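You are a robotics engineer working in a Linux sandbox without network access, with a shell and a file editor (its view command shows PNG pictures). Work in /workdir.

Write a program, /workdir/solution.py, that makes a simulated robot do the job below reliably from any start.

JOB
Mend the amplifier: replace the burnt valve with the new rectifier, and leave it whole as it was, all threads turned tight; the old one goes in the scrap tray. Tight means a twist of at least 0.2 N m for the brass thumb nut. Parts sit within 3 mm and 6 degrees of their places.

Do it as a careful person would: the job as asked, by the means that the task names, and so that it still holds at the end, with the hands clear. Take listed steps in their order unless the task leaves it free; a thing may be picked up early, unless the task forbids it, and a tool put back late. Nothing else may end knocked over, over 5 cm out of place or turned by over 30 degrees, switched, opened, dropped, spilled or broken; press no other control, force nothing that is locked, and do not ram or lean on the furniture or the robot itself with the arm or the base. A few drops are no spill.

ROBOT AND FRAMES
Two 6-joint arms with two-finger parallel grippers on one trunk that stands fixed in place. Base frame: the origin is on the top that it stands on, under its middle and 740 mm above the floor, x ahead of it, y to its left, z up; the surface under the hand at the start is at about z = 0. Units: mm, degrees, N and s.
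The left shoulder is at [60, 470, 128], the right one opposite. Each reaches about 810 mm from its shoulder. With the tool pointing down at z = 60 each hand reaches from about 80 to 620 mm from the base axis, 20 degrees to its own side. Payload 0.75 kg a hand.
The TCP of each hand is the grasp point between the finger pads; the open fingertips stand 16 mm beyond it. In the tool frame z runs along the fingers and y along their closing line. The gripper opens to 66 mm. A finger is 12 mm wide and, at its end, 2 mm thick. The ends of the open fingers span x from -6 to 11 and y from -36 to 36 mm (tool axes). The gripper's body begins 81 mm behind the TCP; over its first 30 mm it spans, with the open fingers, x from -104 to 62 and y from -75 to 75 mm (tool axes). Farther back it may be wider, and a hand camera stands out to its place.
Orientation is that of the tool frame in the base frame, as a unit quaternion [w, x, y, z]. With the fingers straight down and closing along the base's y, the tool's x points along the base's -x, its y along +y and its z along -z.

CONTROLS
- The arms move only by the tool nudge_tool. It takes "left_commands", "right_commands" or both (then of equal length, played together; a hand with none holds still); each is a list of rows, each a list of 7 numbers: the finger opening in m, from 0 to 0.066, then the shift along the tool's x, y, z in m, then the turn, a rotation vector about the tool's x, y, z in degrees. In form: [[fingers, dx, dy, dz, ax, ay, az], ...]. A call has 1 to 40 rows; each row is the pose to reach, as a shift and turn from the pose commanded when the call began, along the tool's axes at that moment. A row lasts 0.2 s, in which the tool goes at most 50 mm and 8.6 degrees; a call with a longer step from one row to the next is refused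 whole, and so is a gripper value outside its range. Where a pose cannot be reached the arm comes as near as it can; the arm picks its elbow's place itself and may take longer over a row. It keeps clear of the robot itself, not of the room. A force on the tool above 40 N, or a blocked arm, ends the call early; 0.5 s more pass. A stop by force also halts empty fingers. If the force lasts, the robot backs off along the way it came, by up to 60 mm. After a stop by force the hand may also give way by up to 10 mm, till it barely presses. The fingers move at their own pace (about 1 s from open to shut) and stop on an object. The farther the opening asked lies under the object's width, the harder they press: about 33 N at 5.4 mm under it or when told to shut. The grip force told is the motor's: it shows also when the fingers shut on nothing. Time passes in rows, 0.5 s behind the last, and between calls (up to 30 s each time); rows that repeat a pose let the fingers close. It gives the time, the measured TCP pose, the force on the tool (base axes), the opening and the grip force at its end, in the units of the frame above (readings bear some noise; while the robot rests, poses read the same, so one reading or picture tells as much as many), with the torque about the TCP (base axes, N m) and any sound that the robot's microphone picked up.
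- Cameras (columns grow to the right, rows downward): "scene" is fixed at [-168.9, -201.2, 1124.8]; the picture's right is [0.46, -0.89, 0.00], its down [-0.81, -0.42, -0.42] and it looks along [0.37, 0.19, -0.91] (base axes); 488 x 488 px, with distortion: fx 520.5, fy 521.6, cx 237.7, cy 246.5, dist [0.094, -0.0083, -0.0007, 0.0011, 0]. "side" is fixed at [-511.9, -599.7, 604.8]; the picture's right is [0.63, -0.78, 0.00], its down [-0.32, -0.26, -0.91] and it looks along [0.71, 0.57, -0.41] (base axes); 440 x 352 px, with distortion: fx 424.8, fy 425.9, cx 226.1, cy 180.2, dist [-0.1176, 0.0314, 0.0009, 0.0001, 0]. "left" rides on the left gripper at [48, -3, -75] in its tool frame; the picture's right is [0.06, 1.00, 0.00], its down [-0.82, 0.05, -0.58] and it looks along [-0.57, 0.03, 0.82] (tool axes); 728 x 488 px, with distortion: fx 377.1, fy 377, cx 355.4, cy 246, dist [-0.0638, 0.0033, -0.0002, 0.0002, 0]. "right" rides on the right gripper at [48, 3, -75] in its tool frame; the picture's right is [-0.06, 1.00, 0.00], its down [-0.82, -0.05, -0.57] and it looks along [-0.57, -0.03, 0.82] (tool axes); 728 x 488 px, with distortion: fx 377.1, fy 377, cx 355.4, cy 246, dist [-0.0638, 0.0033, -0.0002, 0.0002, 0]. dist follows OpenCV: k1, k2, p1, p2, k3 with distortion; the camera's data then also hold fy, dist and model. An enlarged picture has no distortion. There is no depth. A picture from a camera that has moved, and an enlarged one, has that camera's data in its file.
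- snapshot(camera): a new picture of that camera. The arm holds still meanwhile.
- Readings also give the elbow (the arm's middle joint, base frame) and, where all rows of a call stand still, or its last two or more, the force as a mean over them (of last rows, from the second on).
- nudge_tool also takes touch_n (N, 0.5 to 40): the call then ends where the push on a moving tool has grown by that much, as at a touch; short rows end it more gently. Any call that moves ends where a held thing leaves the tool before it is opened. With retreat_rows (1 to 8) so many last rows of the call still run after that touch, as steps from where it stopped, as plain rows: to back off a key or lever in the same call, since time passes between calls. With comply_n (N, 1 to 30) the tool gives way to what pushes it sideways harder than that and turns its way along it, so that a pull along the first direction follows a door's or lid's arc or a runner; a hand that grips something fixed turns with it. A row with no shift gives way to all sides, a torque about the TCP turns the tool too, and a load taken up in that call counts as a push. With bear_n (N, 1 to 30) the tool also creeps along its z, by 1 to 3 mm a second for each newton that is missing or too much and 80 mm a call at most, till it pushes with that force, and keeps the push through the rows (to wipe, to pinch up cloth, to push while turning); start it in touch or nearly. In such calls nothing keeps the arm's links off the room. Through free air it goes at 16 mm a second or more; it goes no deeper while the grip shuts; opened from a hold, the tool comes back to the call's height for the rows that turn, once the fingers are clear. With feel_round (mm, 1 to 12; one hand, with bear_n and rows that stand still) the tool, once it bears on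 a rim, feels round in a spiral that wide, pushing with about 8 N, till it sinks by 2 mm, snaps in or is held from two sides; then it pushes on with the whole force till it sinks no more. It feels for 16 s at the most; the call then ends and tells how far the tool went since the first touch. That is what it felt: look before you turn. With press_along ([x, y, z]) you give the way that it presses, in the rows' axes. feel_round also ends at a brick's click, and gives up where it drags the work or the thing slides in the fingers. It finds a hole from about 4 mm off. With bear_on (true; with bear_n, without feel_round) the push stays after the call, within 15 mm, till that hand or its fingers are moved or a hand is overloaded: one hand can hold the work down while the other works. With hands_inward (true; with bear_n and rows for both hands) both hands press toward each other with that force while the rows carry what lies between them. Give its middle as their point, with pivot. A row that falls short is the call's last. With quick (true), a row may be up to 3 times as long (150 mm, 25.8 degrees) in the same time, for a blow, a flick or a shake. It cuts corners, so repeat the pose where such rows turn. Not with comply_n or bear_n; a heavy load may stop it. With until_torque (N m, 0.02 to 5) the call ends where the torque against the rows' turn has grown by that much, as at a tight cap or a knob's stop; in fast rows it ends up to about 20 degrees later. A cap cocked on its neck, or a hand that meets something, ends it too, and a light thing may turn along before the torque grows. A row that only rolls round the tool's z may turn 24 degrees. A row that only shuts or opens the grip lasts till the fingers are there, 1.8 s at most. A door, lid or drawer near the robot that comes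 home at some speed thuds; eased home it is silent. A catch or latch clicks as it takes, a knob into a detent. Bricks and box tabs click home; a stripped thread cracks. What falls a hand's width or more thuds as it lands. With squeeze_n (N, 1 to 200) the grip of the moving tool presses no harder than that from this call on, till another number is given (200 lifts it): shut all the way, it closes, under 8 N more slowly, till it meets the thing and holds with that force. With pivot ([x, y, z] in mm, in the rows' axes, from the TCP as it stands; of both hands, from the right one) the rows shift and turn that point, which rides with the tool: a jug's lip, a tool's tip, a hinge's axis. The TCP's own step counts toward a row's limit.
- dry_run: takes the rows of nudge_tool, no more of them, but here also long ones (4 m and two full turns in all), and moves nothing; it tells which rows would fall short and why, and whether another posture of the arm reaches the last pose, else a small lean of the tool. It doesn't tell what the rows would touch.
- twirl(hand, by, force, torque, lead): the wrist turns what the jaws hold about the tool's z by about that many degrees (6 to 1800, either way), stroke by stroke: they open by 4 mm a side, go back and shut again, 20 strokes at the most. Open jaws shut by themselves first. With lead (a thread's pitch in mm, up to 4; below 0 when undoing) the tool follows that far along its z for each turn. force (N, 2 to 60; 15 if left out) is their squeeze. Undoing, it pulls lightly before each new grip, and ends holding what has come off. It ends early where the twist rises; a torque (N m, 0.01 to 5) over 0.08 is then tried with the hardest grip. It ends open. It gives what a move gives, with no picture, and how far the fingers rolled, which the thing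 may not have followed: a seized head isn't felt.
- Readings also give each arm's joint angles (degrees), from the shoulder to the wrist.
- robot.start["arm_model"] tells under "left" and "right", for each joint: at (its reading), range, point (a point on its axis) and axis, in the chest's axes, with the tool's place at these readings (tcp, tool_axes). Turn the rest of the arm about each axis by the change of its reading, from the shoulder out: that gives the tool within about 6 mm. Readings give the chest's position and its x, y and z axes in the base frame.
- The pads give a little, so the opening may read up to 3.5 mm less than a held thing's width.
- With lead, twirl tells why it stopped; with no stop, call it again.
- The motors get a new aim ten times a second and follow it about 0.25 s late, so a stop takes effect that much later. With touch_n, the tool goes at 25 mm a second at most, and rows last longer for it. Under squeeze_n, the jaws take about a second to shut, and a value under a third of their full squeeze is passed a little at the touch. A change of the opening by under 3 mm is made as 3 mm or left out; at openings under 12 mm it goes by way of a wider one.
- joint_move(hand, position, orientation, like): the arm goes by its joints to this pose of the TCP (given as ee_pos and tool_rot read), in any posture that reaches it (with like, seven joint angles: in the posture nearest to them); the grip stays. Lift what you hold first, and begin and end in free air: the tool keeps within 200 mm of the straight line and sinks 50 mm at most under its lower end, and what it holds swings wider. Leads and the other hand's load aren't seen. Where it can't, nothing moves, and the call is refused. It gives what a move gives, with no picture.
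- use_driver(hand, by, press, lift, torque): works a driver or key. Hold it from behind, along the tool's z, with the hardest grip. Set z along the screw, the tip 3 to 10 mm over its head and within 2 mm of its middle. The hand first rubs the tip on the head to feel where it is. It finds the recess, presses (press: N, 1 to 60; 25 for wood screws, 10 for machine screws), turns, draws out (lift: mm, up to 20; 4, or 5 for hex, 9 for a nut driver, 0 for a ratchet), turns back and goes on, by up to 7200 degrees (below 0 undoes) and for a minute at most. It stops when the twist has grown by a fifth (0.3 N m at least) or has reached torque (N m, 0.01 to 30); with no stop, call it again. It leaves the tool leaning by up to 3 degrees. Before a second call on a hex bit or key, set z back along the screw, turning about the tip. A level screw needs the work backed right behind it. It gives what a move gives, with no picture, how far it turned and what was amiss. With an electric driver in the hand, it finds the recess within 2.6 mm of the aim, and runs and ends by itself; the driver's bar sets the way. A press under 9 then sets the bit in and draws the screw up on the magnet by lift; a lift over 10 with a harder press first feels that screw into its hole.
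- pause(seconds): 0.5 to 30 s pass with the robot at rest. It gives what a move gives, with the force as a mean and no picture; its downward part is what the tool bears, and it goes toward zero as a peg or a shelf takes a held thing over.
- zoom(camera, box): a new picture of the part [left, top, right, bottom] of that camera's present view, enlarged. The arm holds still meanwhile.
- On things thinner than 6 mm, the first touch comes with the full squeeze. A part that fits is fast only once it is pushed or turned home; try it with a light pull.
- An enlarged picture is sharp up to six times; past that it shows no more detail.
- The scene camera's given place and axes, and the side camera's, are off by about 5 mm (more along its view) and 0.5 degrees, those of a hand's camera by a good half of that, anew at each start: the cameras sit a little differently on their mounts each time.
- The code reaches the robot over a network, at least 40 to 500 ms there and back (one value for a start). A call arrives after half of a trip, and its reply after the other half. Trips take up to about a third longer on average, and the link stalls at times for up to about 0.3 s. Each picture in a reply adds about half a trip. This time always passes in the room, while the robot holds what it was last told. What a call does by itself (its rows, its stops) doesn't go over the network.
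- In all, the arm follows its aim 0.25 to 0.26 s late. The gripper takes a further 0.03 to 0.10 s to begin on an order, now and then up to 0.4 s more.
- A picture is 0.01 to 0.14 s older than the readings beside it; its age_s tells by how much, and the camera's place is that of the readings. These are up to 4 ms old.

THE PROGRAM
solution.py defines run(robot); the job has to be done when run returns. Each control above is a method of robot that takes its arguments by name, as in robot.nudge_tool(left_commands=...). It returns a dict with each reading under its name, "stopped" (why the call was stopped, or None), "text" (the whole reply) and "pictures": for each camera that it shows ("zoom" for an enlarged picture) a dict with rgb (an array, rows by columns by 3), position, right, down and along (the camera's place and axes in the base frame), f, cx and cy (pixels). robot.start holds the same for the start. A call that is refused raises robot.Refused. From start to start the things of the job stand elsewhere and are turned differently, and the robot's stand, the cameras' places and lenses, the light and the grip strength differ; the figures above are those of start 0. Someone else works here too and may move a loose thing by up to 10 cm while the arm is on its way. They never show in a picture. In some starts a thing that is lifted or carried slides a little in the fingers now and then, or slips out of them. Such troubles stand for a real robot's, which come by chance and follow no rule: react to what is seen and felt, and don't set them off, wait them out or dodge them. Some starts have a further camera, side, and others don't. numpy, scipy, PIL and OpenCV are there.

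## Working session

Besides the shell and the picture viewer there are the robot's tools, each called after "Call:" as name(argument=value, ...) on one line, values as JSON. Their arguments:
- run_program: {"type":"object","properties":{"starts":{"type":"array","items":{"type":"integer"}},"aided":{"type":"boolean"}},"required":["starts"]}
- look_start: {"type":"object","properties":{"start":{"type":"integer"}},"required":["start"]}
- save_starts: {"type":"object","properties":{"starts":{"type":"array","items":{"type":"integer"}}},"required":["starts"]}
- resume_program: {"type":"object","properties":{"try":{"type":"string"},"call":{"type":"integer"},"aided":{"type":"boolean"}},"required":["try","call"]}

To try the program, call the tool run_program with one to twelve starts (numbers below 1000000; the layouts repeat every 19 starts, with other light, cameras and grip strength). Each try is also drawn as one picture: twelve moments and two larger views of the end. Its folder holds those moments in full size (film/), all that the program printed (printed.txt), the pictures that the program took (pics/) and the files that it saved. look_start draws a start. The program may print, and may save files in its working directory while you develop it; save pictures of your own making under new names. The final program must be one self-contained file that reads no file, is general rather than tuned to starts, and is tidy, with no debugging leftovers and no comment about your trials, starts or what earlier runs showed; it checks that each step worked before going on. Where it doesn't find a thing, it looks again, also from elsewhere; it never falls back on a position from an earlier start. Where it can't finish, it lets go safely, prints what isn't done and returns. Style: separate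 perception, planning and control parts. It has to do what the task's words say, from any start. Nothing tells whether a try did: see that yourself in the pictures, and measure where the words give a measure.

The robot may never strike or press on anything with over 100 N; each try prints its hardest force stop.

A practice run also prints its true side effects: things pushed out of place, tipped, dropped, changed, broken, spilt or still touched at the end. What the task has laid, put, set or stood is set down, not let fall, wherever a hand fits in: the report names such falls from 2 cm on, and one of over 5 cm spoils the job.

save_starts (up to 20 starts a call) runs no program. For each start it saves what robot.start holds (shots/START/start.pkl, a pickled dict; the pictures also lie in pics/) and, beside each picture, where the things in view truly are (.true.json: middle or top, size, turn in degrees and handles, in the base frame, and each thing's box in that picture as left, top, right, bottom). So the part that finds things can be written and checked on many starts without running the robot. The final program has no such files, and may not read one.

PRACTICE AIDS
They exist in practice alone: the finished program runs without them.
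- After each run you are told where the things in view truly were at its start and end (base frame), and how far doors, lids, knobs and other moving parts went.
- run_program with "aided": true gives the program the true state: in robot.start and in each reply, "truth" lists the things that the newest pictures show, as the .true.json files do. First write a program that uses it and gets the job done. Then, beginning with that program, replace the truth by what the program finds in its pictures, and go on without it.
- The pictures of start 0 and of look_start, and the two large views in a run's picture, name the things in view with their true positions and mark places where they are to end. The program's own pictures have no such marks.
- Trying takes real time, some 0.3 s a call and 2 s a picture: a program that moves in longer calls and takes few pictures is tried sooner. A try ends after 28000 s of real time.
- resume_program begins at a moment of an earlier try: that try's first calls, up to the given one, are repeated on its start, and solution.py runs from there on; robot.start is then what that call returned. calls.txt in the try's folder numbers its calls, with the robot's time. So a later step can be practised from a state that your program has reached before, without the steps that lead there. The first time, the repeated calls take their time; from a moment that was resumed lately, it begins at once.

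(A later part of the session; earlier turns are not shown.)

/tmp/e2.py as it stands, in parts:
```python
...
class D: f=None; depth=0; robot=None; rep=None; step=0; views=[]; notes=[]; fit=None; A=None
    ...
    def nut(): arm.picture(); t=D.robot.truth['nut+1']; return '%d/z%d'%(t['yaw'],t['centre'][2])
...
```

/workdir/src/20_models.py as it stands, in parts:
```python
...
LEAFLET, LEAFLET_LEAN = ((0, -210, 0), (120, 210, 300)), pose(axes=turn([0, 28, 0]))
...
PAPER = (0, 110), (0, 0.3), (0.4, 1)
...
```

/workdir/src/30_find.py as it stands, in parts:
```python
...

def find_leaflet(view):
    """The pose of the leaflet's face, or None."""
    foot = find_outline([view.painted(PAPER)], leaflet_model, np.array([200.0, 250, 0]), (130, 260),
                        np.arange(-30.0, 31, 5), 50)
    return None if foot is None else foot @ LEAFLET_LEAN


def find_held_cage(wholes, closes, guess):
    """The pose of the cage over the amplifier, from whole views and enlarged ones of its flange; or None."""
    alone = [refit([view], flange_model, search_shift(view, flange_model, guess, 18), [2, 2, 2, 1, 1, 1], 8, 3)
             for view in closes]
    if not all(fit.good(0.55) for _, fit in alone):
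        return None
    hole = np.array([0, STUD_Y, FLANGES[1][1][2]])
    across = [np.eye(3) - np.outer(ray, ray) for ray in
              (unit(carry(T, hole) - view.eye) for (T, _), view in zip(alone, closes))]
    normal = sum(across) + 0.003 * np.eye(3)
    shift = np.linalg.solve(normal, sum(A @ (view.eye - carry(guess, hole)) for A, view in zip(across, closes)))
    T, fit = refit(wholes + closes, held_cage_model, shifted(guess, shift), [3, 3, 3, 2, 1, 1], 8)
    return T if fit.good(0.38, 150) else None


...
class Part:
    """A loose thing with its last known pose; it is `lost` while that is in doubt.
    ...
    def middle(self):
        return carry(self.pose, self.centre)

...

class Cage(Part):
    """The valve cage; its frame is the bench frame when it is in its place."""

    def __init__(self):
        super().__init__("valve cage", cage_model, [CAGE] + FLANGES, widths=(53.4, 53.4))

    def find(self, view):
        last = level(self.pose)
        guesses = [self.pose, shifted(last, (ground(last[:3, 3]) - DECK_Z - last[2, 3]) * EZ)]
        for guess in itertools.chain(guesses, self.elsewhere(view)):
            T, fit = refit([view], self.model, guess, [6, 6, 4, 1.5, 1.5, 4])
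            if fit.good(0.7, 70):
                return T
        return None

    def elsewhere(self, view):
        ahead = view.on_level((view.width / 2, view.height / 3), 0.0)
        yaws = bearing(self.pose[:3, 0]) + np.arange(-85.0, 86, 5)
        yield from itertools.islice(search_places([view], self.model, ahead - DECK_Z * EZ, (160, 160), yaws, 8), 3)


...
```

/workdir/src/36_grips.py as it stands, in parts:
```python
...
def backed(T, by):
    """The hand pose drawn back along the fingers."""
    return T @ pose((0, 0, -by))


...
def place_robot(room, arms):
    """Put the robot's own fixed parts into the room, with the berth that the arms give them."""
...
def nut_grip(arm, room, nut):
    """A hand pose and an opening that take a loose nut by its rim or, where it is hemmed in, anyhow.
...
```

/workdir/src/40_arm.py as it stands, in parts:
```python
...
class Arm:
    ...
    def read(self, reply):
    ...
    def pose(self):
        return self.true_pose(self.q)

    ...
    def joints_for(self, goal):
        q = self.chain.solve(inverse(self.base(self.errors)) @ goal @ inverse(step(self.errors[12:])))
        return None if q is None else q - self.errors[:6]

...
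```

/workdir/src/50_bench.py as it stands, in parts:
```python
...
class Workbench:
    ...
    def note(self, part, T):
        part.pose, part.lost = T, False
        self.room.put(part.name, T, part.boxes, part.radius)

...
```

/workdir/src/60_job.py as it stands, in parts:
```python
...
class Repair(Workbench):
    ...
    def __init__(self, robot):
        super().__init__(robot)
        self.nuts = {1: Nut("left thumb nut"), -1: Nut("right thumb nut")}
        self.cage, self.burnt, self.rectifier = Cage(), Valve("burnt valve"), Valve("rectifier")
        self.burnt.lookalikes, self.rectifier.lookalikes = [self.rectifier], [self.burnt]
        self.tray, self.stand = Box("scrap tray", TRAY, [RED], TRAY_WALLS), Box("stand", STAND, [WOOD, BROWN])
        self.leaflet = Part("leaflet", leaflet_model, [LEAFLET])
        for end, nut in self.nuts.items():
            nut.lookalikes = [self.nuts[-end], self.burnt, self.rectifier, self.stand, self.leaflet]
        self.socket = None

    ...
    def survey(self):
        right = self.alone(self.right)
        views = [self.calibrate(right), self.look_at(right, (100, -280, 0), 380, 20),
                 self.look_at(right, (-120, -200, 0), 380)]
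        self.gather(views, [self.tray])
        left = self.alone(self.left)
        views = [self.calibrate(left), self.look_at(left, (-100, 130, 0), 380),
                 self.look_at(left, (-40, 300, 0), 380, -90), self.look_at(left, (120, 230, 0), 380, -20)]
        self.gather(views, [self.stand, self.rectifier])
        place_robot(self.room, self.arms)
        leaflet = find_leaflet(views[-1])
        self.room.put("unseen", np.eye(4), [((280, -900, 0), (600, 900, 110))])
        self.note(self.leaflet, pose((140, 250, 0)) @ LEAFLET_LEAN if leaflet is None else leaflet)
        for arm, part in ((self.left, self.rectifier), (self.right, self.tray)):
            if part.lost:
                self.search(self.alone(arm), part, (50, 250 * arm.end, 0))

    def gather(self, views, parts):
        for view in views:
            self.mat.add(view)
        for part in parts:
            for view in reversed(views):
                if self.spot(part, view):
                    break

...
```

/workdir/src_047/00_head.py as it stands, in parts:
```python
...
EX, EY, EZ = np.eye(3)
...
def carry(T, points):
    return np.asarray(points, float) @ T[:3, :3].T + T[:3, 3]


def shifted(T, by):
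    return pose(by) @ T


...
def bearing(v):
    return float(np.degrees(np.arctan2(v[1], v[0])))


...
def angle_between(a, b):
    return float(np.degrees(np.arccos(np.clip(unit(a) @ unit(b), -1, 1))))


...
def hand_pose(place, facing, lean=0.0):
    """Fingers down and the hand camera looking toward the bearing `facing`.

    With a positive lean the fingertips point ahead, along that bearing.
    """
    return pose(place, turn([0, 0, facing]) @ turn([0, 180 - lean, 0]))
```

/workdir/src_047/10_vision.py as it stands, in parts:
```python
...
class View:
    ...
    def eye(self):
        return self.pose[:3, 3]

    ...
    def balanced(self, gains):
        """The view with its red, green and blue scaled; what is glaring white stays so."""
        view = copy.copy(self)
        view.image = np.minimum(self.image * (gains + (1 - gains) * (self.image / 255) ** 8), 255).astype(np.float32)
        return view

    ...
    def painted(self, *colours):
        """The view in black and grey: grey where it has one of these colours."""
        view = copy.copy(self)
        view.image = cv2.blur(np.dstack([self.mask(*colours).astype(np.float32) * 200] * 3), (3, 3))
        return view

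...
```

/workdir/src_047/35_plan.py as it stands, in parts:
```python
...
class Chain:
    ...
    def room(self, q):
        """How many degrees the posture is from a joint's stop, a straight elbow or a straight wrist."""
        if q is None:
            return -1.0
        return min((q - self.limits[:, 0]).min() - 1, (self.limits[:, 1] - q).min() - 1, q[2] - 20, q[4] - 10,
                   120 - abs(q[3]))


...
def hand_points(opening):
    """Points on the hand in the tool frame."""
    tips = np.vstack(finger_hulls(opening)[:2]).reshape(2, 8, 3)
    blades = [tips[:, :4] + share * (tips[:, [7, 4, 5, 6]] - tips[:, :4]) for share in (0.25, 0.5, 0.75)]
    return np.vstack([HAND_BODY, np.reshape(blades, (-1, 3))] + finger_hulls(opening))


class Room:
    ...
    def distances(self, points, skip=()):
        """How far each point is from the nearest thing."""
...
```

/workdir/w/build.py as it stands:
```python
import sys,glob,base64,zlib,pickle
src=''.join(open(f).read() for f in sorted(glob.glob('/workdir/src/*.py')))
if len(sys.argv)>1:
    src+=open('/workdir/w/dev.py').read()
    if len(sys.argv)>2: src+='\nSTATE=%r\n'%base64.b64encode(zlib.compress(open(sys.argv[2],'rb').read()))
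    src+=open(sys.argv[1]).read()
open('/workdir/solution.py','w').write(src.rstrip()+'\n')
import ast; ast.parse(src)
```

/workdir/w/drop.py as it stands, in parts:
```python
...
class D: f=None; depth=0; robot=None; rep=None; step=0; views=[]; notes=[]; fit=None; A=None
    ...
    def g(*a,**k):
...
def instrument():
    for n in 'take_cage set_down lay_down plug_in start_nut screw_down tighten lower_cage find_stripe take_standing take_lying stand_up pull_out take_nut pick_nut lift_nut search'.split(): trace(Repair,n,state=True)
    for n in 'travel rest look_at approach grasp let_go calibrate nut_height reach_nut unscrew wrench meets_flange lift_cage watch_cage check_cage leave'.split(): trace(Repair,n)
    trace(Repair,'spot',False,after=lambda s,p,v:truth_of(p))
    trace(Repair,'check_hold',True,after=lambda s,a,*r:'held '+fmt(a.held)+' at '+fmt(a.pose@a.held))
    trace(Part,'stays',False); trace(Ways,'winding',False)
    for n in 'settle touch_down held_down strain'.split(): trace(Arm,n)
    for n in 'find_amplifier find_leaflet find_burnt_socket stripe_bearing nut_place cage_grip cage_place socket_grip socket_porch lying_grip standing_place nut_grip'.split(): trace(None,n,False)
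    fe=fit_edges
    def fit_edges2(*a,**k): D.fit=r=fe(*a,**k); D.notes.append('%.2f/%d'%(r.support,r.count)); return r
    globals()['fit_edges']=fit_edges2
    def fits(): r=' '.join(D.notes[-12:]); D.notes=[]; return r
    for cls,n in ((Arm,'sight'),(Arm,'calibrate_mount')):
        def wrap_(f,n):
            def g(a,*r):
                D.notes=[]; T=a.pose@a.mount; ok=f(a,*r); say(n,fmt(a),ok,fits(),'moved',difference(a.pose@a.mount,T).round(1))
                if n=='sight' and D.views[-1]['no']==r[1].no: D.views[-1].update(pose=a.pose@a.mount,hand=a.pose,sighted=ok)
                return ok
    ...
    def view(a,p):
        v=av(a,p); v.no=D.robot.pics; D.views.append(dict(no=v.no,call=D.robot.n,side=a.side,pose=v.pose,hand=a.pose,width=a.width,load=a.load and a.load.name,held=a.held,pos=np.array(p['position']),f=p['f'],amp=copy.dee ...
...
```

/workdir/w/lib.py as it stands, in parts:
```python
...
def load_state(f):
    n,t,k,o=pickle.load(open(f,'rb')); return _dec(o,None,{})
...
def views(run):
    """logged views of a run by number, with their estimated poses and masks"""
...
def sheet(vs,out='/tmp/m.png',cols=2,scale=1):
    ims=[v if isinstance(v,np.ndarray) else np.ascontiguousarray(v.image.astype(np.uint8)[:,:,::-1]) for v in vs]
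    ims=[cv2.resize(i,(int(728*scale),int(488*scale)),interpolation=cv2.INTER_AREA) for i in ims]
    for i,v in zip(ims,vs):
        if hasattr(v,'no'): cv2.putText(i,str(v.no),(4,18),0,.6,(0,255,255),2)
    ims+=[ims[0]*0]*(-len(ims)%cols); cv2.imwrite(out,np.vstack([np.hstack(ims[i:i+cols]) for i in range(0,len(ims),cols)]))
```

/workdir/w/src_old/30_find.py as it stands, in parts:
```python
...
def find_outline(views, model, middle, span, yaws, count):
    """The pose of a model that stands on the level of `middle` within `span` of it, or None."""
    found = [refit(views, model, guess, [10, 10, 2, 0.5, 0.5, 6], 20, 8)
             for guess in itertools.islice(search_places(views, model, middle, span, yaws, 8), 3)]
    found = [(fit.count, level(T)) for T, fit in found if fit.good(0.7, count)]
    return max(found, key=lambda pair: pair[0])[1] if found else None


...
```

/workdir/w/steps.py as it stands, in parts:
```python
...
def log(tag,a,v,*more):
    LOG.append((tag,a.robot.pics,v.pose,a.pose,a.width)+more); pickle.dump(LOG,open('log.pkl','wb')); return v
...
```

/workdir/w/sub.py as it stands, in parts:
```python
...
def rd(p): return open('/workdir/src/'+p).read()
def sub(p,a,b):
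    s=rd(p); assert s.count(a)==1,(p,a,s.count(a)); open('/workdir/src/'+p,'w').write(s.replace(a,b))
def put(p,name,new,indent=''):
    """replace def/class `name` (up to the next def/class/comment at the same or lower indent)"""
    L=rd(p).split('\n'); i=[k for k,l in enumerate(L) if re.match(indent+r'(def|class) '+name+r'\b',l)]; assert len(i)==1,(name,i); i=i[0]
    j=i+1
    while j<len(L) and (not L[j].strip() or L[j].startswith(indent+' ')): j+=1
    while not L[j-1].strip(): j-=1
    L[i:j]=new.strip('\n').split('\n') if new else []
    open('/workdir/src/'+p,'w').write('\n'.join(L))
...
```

```bash
cd /workdir; grep "=find_leaflet" runs/04[3-9]*/log.txt | grep None | cut -c1-120; cat > /tmp/a.py <<'E'
exec(open('/workdir/w/lib.py').read())
import subprocess
runs=[l.split('/')[1] for l in subprocess.getoutput('grep "=find_leaflet" runs/04[3-9]*/log.txt | grep None').split('\n')]
ims=[]
for run in runs:
    V=views(run); R=load_state(sorted(glob.glob(f'/workdir/runs/{run}/st_*.pkl'))[-1]); b=getattr(R.left,'balance',np.ones(3))
    no=int(subprocess.getoutput(f'grep "=find_leaflet" runs/{run}/log.txt').split('pic')[1].split()[0])
    l=V[no].l; t=l['truth']; A=np.r_[np.array(t['amplifier chassis']['centre'][:2])-[40,0],0]; print(run,no,np.array(t['leaflet']['centre'])-A,t['leaflet']['yaw'],b.round(2))
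    v=V[no].balanced(b); ims+=[v,v.painted(PAPER)]
sheet(ims,cols=4,scale=.6)
E
OMP_NUM_THREADS=1 python3 /tmp/a.py
```

```text
runs/043_start171/log.txt:  19    38 =find_leaflet pic9 -> None  
runs/043_start171/log.txt:  69   165 =find_leaflet pic32 -> None  
runs/043_start171/log.txt: 118   278 =find_leaflet pic55 -> None  
runs/043_start171/log.txt: 168   407 =find_leaflet pic78 -> None  
runs/043_start171/log.txt: 218   528 =find_leaflet pic101 -> None  
043_start171 9 [237. 254. 133.] -90.0 [1. 1. 1.]
043_start171 9 [237. 254. 133.] -90.0 [1. 1. 1.]
043_start171 9 [237. 254. 133.] -90.0 [1. 1. 1.]
043_start171 9 [237. 254. 133.] -90.0 [1. 1. 1.]
043_start171 9 [237. 254. 133.] -90.0 [1. 1. 1.]
```

View /tmp/m.png

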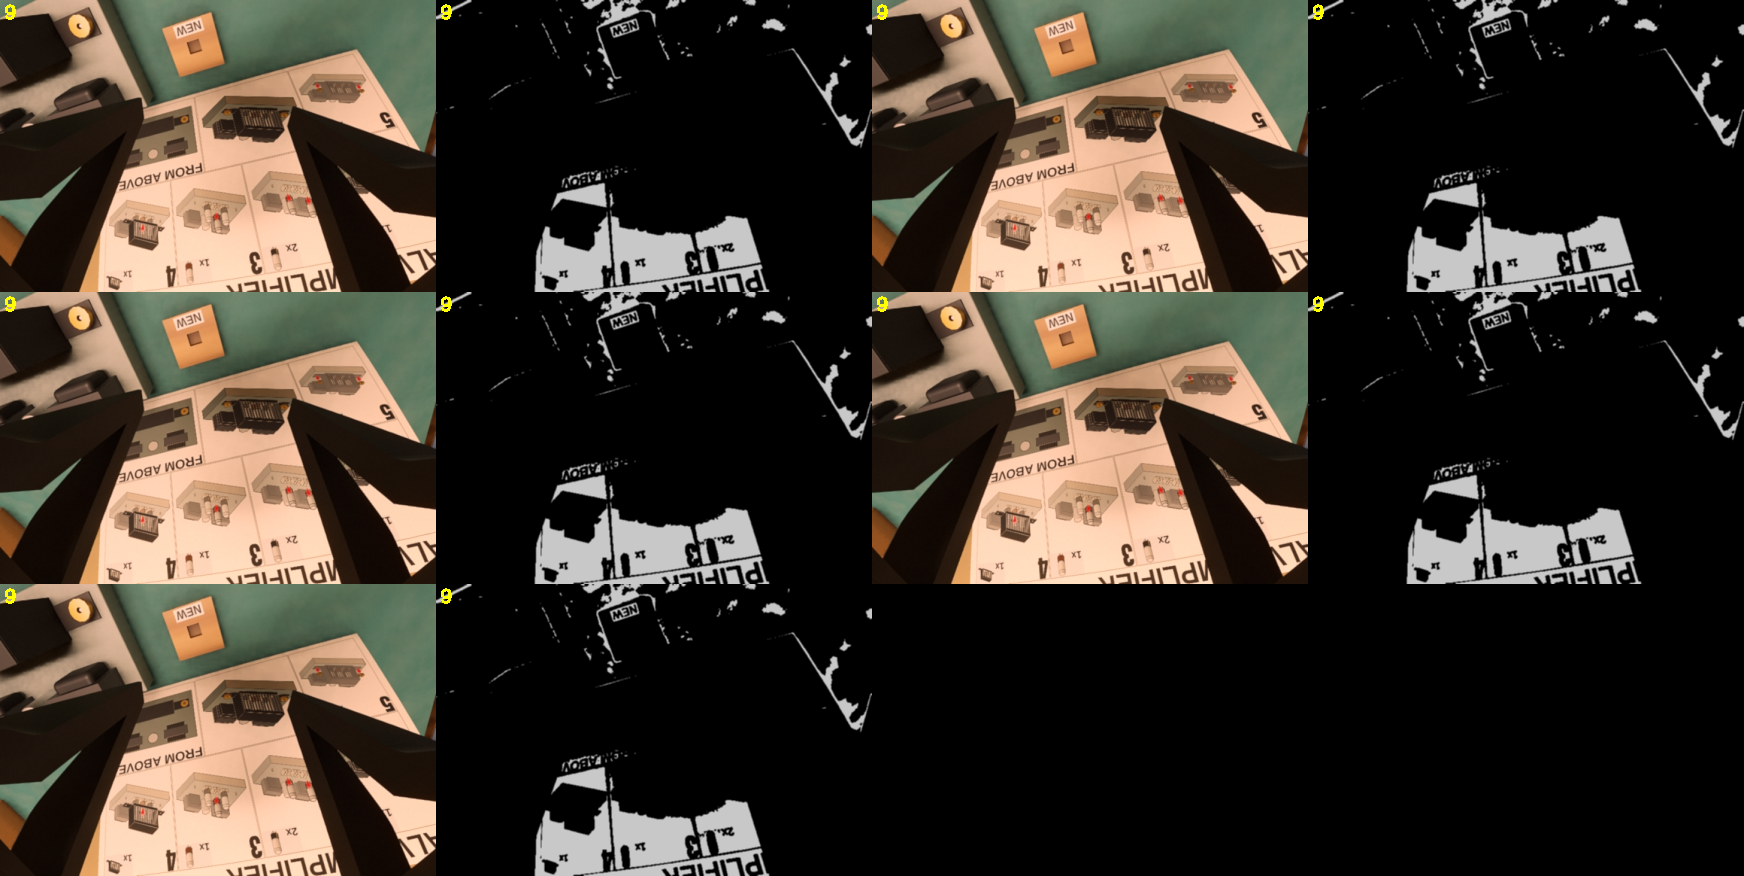

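```bash
cd /workdir; cat > /tmp/ed.py <<'E'
exec(open('/workdir/w/sub.py').read())
s=rd('30_find.py'); a=s.index('def find_leaflet'); b=s.index('def find_held_cage'); open('/workdir/src/30_find.py','w').write(s[:a]+s[b:])
sub('30_find.py','''class Cage(Part):''','''class Leaflet(Part):
    """The leaflet that leans beside the amplifier; the arms have to keep clear of it."""

    def __init__(self):
        super().__init__("leaflet", leaflet_model, [LEAFLET])

    def find(self, view):
        foot = find_outline([view.painted(PAPER)], self.model, np.array([200.0, 250, 0]), (130, 260),
                            np.arange(-30.0, 31, 5), 50)
        return None if foot is None else foot @ LEAFLET_LEAN


class Cage(Part):''')
sub('60_job.py','''Part("leaflet", leaflet_model, [LEAFLET])''','Leaflet()')
sub('60_job.py','''        self.gather(views, [self.stand, self.rectifier])
        place_robot(self.room, self.arms)
        leaflet = find_leaflet(views[-1])
        self.room.put("unseen", np.eye(4), [((280, -900, 0), (600, 900, 110))])
        self.note(self.leaflet, pose((140, 250, 0)) @ LEAFLET_LEAN if leaflet is None else leaflet)
''','''        self.gather(views, [self.stand, self.rectifier, self.leaflet])
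        place_robot(self.room, self.arms)
        self.room.put("unseen", np.eye(4), [((280, -900, 0), (600, 900, 110))]
                      + ([((170, 0, 0), (400, 700, 280))] if self.leaflet.lost else []))
''')
E
python3 /tmp/ed.py; sed -i 's/find_amplifier find_leaflet /find_amplifier /' w/e.py w/drop.py; python3 w/lint.py | grep -v "unused local" | head; cat > /tmp/a.py <<'E'
exec(open('/workdir/w/lib.py').read())
for run,f in (('049_start101','st_0162_pick_nut'),('049_start103','st_0462_pick_nut'),('049_start100','st_0154_pick_nut'),('049_start105','st_0250_pick_nut'),('047_start109','st_0069_take_nut')):
    R=load_state(f'/workdir/runs/{run}/{f}.pkl'); arm=next(a for a in R.arms if not a.resting); nut=R.nuts[arm.end]
    t=time.time(); g=nut_grip(arm,R.room,nut); print(run,nut.middle.round(),nut.pose[:3,2].round(2),None if g is None else (g[0][:3,3].round(),'facing',round(bearing(-g[0][:3,0])),'lean',round(angle_between(g[0][:3,2],-EZ)),g[1]),round(time.time()-t,1))
E
OMP_NUM_THREADS=1 python3 /tmp/a.py
```

```text
undefined y in top 0
undefined box in top 0
undefined force in top 0
attrs never defined set()
049_start101 [ -21. -151.   12.] [-0.45  0.89  0.  ] (array([ -22., -152.,   24.]), 'facing', 87, 'lean', 30, 40) 4.0
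049_start103 [ -7. 164.   7.] [0. 0. 1.] None 6.7
049_start100 [  29. -163.    6.] [ 0. -0. -1.] (array([  31., -167.,   21.]), 'facing', 120, 'lean', 40, 40) 0.7
049_start105 [-56. -81.   6.] [ 0. -0.  1.] None 6.0
047_start109 [-24. 128.  56.] [-0.  0.  1.] (array([-24., 127.,  70.]), 'facing', -90, 'lean', 15, 40) 2.0
```

```bash
cd /workdir; cat > /tmp/a.py <<'E'
exec(open('/workdir/w/lib.py').read())
run='049_start103'
R=load_state(f'/workdir/runs/{run}/st_0462_pick_nut.pkl'); arm=R.left; nut=R.nuts[1]; room=R.room
V=views(run); no=[l['no'] for l in V.L if l['call']<=462][-1]; sheet([V[no]],cols=1)
disc=carry(nut.pose,8.5*EZ)
for facing in range(-180,180,15):
  out=[]
  for lean in (0,15,-15,30,-30):
    T = hand_pose((0, 0, 0), facing, lean); points=hand_points(33)
    T = shifted(T, disc - carry(T, (0.5, 0, 10) if not lean else (4,0,11.5))); T = shifted(T, max(1.5 - carry(T, points)[:, 2].min(), 0) * EZ)
    q=arm.joints_for(T); P=np.vstack([carry(T,points),carry(backed(T,55),points)])
    d={n:room.distances(P,[m for m in room.things if m!=n]).min() for n in room.things if n!=nut.name}; n=min(d,key=d.get)
    out.append('%3.0f %4.1f %-8s|'%(arm.chain.room(q),d[n],n[:8]))
  print('%4d'%facing,*out)
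E
OMP_NUM_THREADS=1 python3 /tmp/a.py
```

```text
-180  36  0.0 chassis |  40  0.0 chassis |  35  0.0 chassis |  32  0.0 chassis |  35  0.0 chassis |
-165  36  0.0 chassis |  38  0.0 chassis |  39  0.0 chassis |  39  0.0 chassis |  41  0.0 chassis |
-150  36  0.0 chassis |  35  0.0 chassis |  42  0.0 chassis |  34  0.0 chassis |  46  0.0 chassis |
-135  36  0.0 chassis |  31  0.0 chassis |  44  0.0 chassis |  29  0.0 rectifie|  51  0.0 chassis |
-120  37  0.0 chassis |  27  0.0 rectifie|  46  0.0 chassis |  24  0.0 left dru|  52  0.0 chassis |
-105  37  0.0 chassis |  23  0.0 rectifie|  48  0.0 chassis |  17  0.0 left dru|  49  0.0 chassis |
 -90  37  0.0 valve ca|  21  0.0 rectifie|  49  0.0 chassis |   6  0.0 left dru|  48  0.0 chassis |
 -75  37  0.0 chassis |  20  0.0 rectifie|  49  0.0 chassis |  -0  0.0 left dru|  47  0.0 chassis |
 -60  37  0.0 chassis |  21  0.0 rectifie|  49  0.0 chassis |   8  0.0 rectifie|  48  0.0 chassis |
 -45  37  0.0 chassis |  24  0.0 chassis |  48  0.0 chassis |  19  0.0 left dru|  50  0.0 chassis |
 -30  36  0.0 chassis |  28  0.0 chassis |  46  0.0 chassis |  25  0.0 chassis |  53  0.0 chassis |
 -15  36  0.0 chassis |  32  0.0 chassis |  43  0.0 chassis |  30  0.0 chassis |  50  0.0 chassis |
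   0  36  0.0 chassis |  36  0.0 chassis |  41  0.0 chassis |  35  0.0 chassis |  45  0.0 chassis |
  15  36  0.0 chassis |  38  0.0 chassis |  38  0.0 chassis |  39  0.0 chassis |  40  0.0 chassis |
  30  36  0.0 chassis |  41  0.0 chassis |  35  0.0 chassis |  32  0.0 chassis |  34  0.0 chassis |
  45  36  0.0 chassis |  35  0.0 chassis |  31  0.0 chassis |  24  0.0 chassis |  28  0.0 rectifie|
  60  36  0.0 chassis |  25  0.0 chassis |  27  0.0 rectifie|  17  0.0 chassis |  23  0.0 left dru|
  75  23  0.0 chassis |  14  0.0 chassis |  22  0.0 left dru|   9  0.0 chassis |  17  0.0 left dru|
  90   8  0.0 rectifie|   4  0.0 chassis |  19  0.0 left dru|   2  0.0 chassis |   5  0.0 left dru|
 105  -5  0.0 chassis |  -6  0.0 chassis |  -3  0.0 left dru|  -6  0.0 chassis |  -3  0.0 left dru|
 120  10  0.0 chassis |   5  0.0 chassis |  20  0.0 left dru|   2  0.0 chassis |   8  0.0 left dru|
 135  25  0.0 chassis |  15  0.0 chassis |  23  0.0 chassis |  10  0.0 chassis |  19  0.0 left dru|
 150  36  0.0 chassis |  26  0.0 chassis |  28  0.0 chassis |  17  0.0 chassis |  24  0.0 chassis |
 165  36  0.0 chassis |  36  0.0 chassis |  32  0.0 chassis |  25  0.0 chassis |  30  0.0 chassis |
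```

View /tmp/m.png

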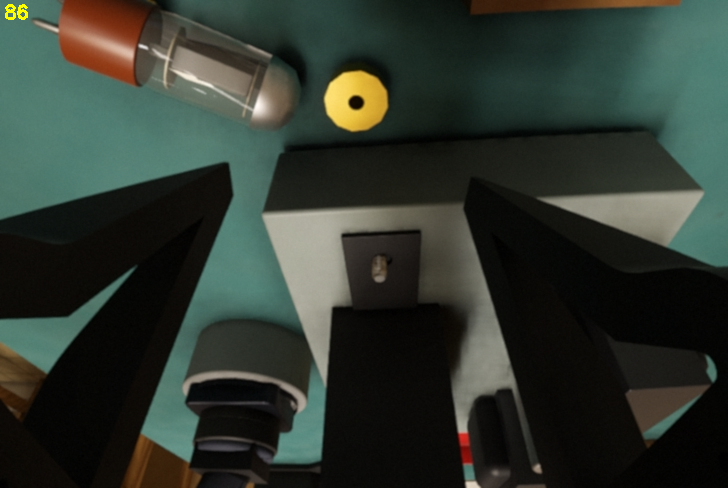

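```bash
cd /workdir; python3 w/build.py w/drop.py
```

```text
(no output)
```

Call:
run_program(starts=[100,101,107,112], aided=true)

```text
start 100: the program ran to its end; ended at 1173 s after 609 calls; force stops 0; side effects: none; picture: runs/050_start100/film.png
truly, at the start (base frame, mm): valve cage middle [165.0, 60.0, 103.0], turned -90.0 degrees; output valve middle [165.0, 106.0, 99.0], turned -90.0 degrees; output valve middle [165.0, 14.0, 99.0], turned -90.0 degrees; rectifier middle [313.0, 274.0, 14.0], turned 163.0 degrees; brass thumb nut middle [165.0, 172.0, 60.0], turned -90.0 degrees; brass thumb nut middle [165.0, -52.0, 60.0], turned -90.0 degrees; burnt valve middle [165.0, 60.0, 99.0], turned -90.0 degrees; amp scrap top [265.0, -220.0, 4.0], turned -90.0 degrees; amplifier chassis middle [205.0, 60.0, 56.0], turned -90.0 degrees; leaflet middle [477.0, 305.0, 133.0], turned -89.0 degrees; valve stand middle [235.0, 290.0, 9.0], turned -90.0 degrees; scrap tray middle [265.0, -220.0, 15.0], turned -90.0 degrees
truly, at the end (base frame, mm): valve cage middle [166.0, 60.0, 103.0], turned -90.0 degrees; output valve middle [165.0, 106.0, 99.0], turned -90.0 degrees; output valve middle [165.0, 14.0, 99.0], turned -90.0 degrees; rectifier middle [313.0, 274.0, 14.0], turned 163.0 degrees; brass thumb nut middle [140.0, 272.0, 7.0], turned 113.0 degrees; brass thumb nut middle [90.0, -127.0, 7.0], turned 84.0 degrees; burnt valve middle [165.0, 60.0, 99.0], turned -90.0 degrees; amp scrap top [265.0, -220.0, 4.0], turned -90.0 degrees; valve stand middle [235.0, 291.0, 9.0], turned -91.0 degrees; leaflet middle [477.0, 305.0, 133.0], turned -89.0 degrees; scrap tray middle [265.0, -220.0, 15.0], turned -90.0 degrees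; valve socket carton middle [515.0, -400.0, 40.0], turned -94.0 degrees
drop right [  -4. -167.  100.] ok 17 calls, tilt 1
drop right [ -15. -116.  118.] ok 38 calls, tilt 0
drop right [ -48. -138.  101.] ok 74 calls, tilt 0
drop right [  -3. -131.   92.] ok 40 calls, tilt 1
drop left [-28. 162. 122.] ok 66 calls, tilt 1
drop left [  5. 129. 121.] ok 24 calls, tilt 1
drop left [ 12. 152.  92.] ok 71 calls, tilt 1
drop left [-17. 143. 108.] ok 67 calls, tilt 0
calls 609 pics 114 clock 1172.9

start 101: the program ran to its end; ended at 1383 s after 650 calls; force stops 0; side effects: none; picture: runs/050_start101/film.png
truly, at the start (base frame, mm): valve cage middle [165.0, 60.0, 103.0], turned -90.0 degrees; output valve middle [165.0, 106.0, 99.0], turned -90.0 degrees; output valve middle [165.0, 14.0, 99.0], turned -90.0 degrees; rectifier middle [238.0, 391.0, 14.0], turned -158.0 degrees; brass thumb nut middle [165.0, 172.0, 60.0], turned -90.0 degrees; brass thumb nut middle [165.0, -52.0, 60.0], turned -90.0 degrees; burnt valve middle [165.0, 60.0, 99.0], turned -90.0 degrees; amp scrap top [265.0, -220.0, 4.0], turned -90.0 degrees; amplifier chassis middle [205.0, 60.0, 56.0], turned -90.0 degrees; leaflet middle [430.0, 337.0, 133.0], turned -94.0 degrees; valve stand middle [235.0, 290.0, 9.0], turned -90.0 degrees; scrap tray middle [265.0, -220.0, 15.0], turned -90.0 degrees
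truly, at the end (base frame, mm): valve cage middle [166.0, 61.0, 103.0], turned -90.0 degrees; output valve middle [165.0, 106.0, 99.0], turned -90.0 degrees; output valve middle [165.0, 14.0, 99.0], turned -90.0 degrees; rectifier middle [238.0, 391.0, 14.0], turned -158.0 degrees; brass thumb nut middle [141.0, 274.0, 7.0], turned 157.0 degrees; brass thumb nut middle [115.0, -151.0, 7.0], turned -22.0 degrees; burnt valve middle [165.0, 60.0, 99.0], turned -90.0 degrees; amp scrap top [265.0, -220.0, 4.0], turned -90.0 degrees; leaflet middle [430.0, 337.0, 133.0], turned -94.0 degrees; valve stand middle [235.0, 290.0, 9.0], turned -90.0 degrees; scrap tray middle [265.0, -220.0, 15.0], turned -90.0 degrees; valve socket carton middle [515.0, -400.0, 40.0], turned -94.0 degrees
drop right [ -27. -164.   90.] ok 36 calls, tilt 1
drop right [ -25. -131.   97.] ok 40 calls, tilt 1
drop right [ -12. -126.  100.] ok 75 calls, tilt 0
drop right [ -30. -146.  106.] ok 62 calls, tilt 1
drop left [  6. 123.  95.] ok 37 calls, tilt 0
drop left [ 23. 109.  97.] ok 61 calls, tilt 1
drop left [-41. 171.  92.] ok 29 calls, tilt 0
drop left [ 18. 142.  94.] ok 47 calls, tilt 1
calls 650 pics 129 clock 1382.4

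start 107: the program ran to its end; ended at 1300 s after 609 calls; force stops 1, the hardest at 40 N; side effects: none; picture: runs/050_start107/film.png
truly, at the start (base frame, mm): valve cage middle [115.0, 60.0, 103.0], turned -90.0 degrees; output valve middle [115.0, 106.0, 99.0], turned -90.0 degrees; output valve middle [115.0, 14.0, 99.0], turned -90.0 degrees; rectifier middle [-11.0, 246.0, 14.0], turned -175.0 degrees; brass thumb nut middle [115.0, 172.0, 60.0], turned -90.0 degrees; brass thumb nut middle [115.0, -52.0, 60.0], turned -90.0 degrees; burnt valve middle [115.0, 60.0, 99.0], turned -90.0 degrees; amp scrap top [215.0, -220.0, 4.0], turned -90.0 degrees; leaflet middle [379.0, 367.0, 133.0], turned -94.0 degrees; amplifier chassis middle [155.0, 60.0, 56.0], turned -90.0 degrees; valve stand middle [185.0, 290.0, 9.0], turned -90.0 degrees; valve socket carton middle [465.0, -400.0, 40.0], turned -94.0 degrees; scrap tray middle [215.0, -220.0, 15.0], turned -90.0 degrees; packing slip carton middle [460.0, -730.0, 25.0], turned -86.0 degrees
truly, at the end (base frame, mm): valve cage middle [115.0, 61.0, 103.0], turned -89.0 degrees; output valve middle [115.0, 106.0, 99.0], turned -90.0 degrees; output valve middle [115.0, 14.0, 99.0], turned -90.0 degrees; rectifier middle [-11.0, 246.0, 14.0], turned -175.0 degrees; brass thumb nut middle [-135.0, 146.0, 7.0], turned -36.0 degrees; brass thumb nut middle [91.0, -155.0, 7.0], turned -141.0 degrees; burnt valve middle [115.0, 60.0, 99.0], turned -90.0 degrees; amp scrap top [215.0, -220.0, 4.0], turned -90.0 degrees; leaflet middle [379.0, 367.0, 133.0], turned -94.0 degrees; valve stand middle [185.0, 290.0, 9.0], turned -90.0 degrees; valve socket carton middle [465.0,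 -400.0, 40.0], turned -94.0 degrees; scrap tray middle [215.0, -220.0, 15.0], turned -90.0 degrees
drop right [  19. -164.  118.] ok 42 calls, tilt 0
drop right [   1. -139.  101.] ok 48 calls, tilt 0
drop right [ -18. -108.  123.] ok 43 calls, tilt 0
drop right [  22. -174.  107.] ok 15 calls, tilt 1
363: the left thumb nut is nowhere to be seen @fetch>search
drop left [-24. 133. 107.] ok 75 calls, tilt 2
drop left [ 18. 121. 123.] ok 66 calls, tilt 2
drop left [-17. 136. 116.] ok 74 calls, tilt 0
drop left [-35. 170. 109.] ok 38 calls, tilt 1
calls 609 pics 125 clock 1299.8

start 112: the program ran to its end; ended at 996 s after 433 calls; force stops 0; side effects: none; picture: runs/050_start112/film.png
truly, at the start (base frame, mm): valve cage middle [115.0, 60.0, 103.0], turned -90.0 degrees; rectifier middle [-10.0, 142.0, 14.0], turned -133.0 degrees; brass thumb nut middle [115.0, 172.0, 60.0], turned -90.0 degrees; brass thumb nut middle [115.0, -52.0, 60.0], turned -90.0 degrees; amp scrap top [215.0, -220.0, 4.0], turned -90.0 degrees; amplifier chassis middle [155.0, 60.0, 56.0], turned -90.0 degrees; leaflet middle [387.0, 406.0, 133.0], turned -86.0 degrees; scrap tray middle [215.0, -220.0, 15.0], turned -90.0 degrees; valve stand middle [185.0, 290.0, 9.0], turned -90.0 degrees
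truly, at the end (base frame, mm): valve cage middle [113.0, 68.0, 103.0], turned -92.0 degrees; rectifier middle [-10.0, 142.0, 14.0], turned -133.0 degrees; brass thumb nut middle [-62.0, 301.0, 7.0], turned 23.0 degrees; brass thumb nut middle [9.0, -199.0, 12.0], turned -154.0 degrees; amp scrap top [215.0, -220.0, 4.0], turned -90.0 degrees; scrap tray middle [215.0, -220.0, 15.0], turned -90.0 degrees; amplifier chassis middle [152.0, 65.0, 56.0], turned -93.0 degrees; leaflet middle [387.0, 406.0, 133.0], turned -86.0 degrees; valve stand middle [185.0, 290.0, 9.0], turned -90.0 degrees
drop right [  21. -131.  118.] ok 74 calls, tilt 1
drop right [  23. -150.  103.] ok 67 calls, tilt 2
drop right [  23. -152.   93.] ok 41 calls, tilt 1
341: the fingers have missed the right thumb nut @fetch>take_nut>pick_nut>grasp
353: something is in the way of the right hand @fetch>take_nut>pick_nut>approach>close_in
drop right [  -0. -116.  102.] FAILED the right thumb nut has slipped out of the fingers [-106. -259.   12.] 90
427: the right thumb nut has slipped out of the fingers @park_nut>set_down>travel>follow>send>command
, line 1996, in set_down
    self.check_hold(arm, self.sight(arm))
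    ~~~~~~~~~~~~~~~^^^^^^^^^^^^^^^^^^^^^^
  File "solution.py", line 2806, in g
    try: return f(*a,**k)
                ~^^^^^^^^
  File "solution.py", line 2769, in g
    try: r=f(*a,**k)
           ~^^^^^^^^
  File "solution.py", line 1919, in check_hold
    fits = [fitted(view, arm.held, slide) for slide in [None] + slides]
            ~~~~~~^^^^^^^^^^^^^^^^^^^^^^^
  File "solution.py", line 1916, in fitted
    fit = fit_edges([view.unmasked()], part.model, lambda x: hand @ step(x) @ held, spread, reaches, start)
                                       ^^^^^^^^^^
AttributeError: 'NoneType' object has no attribute 'model'

calls 433 pics 77 clock 995.4
```

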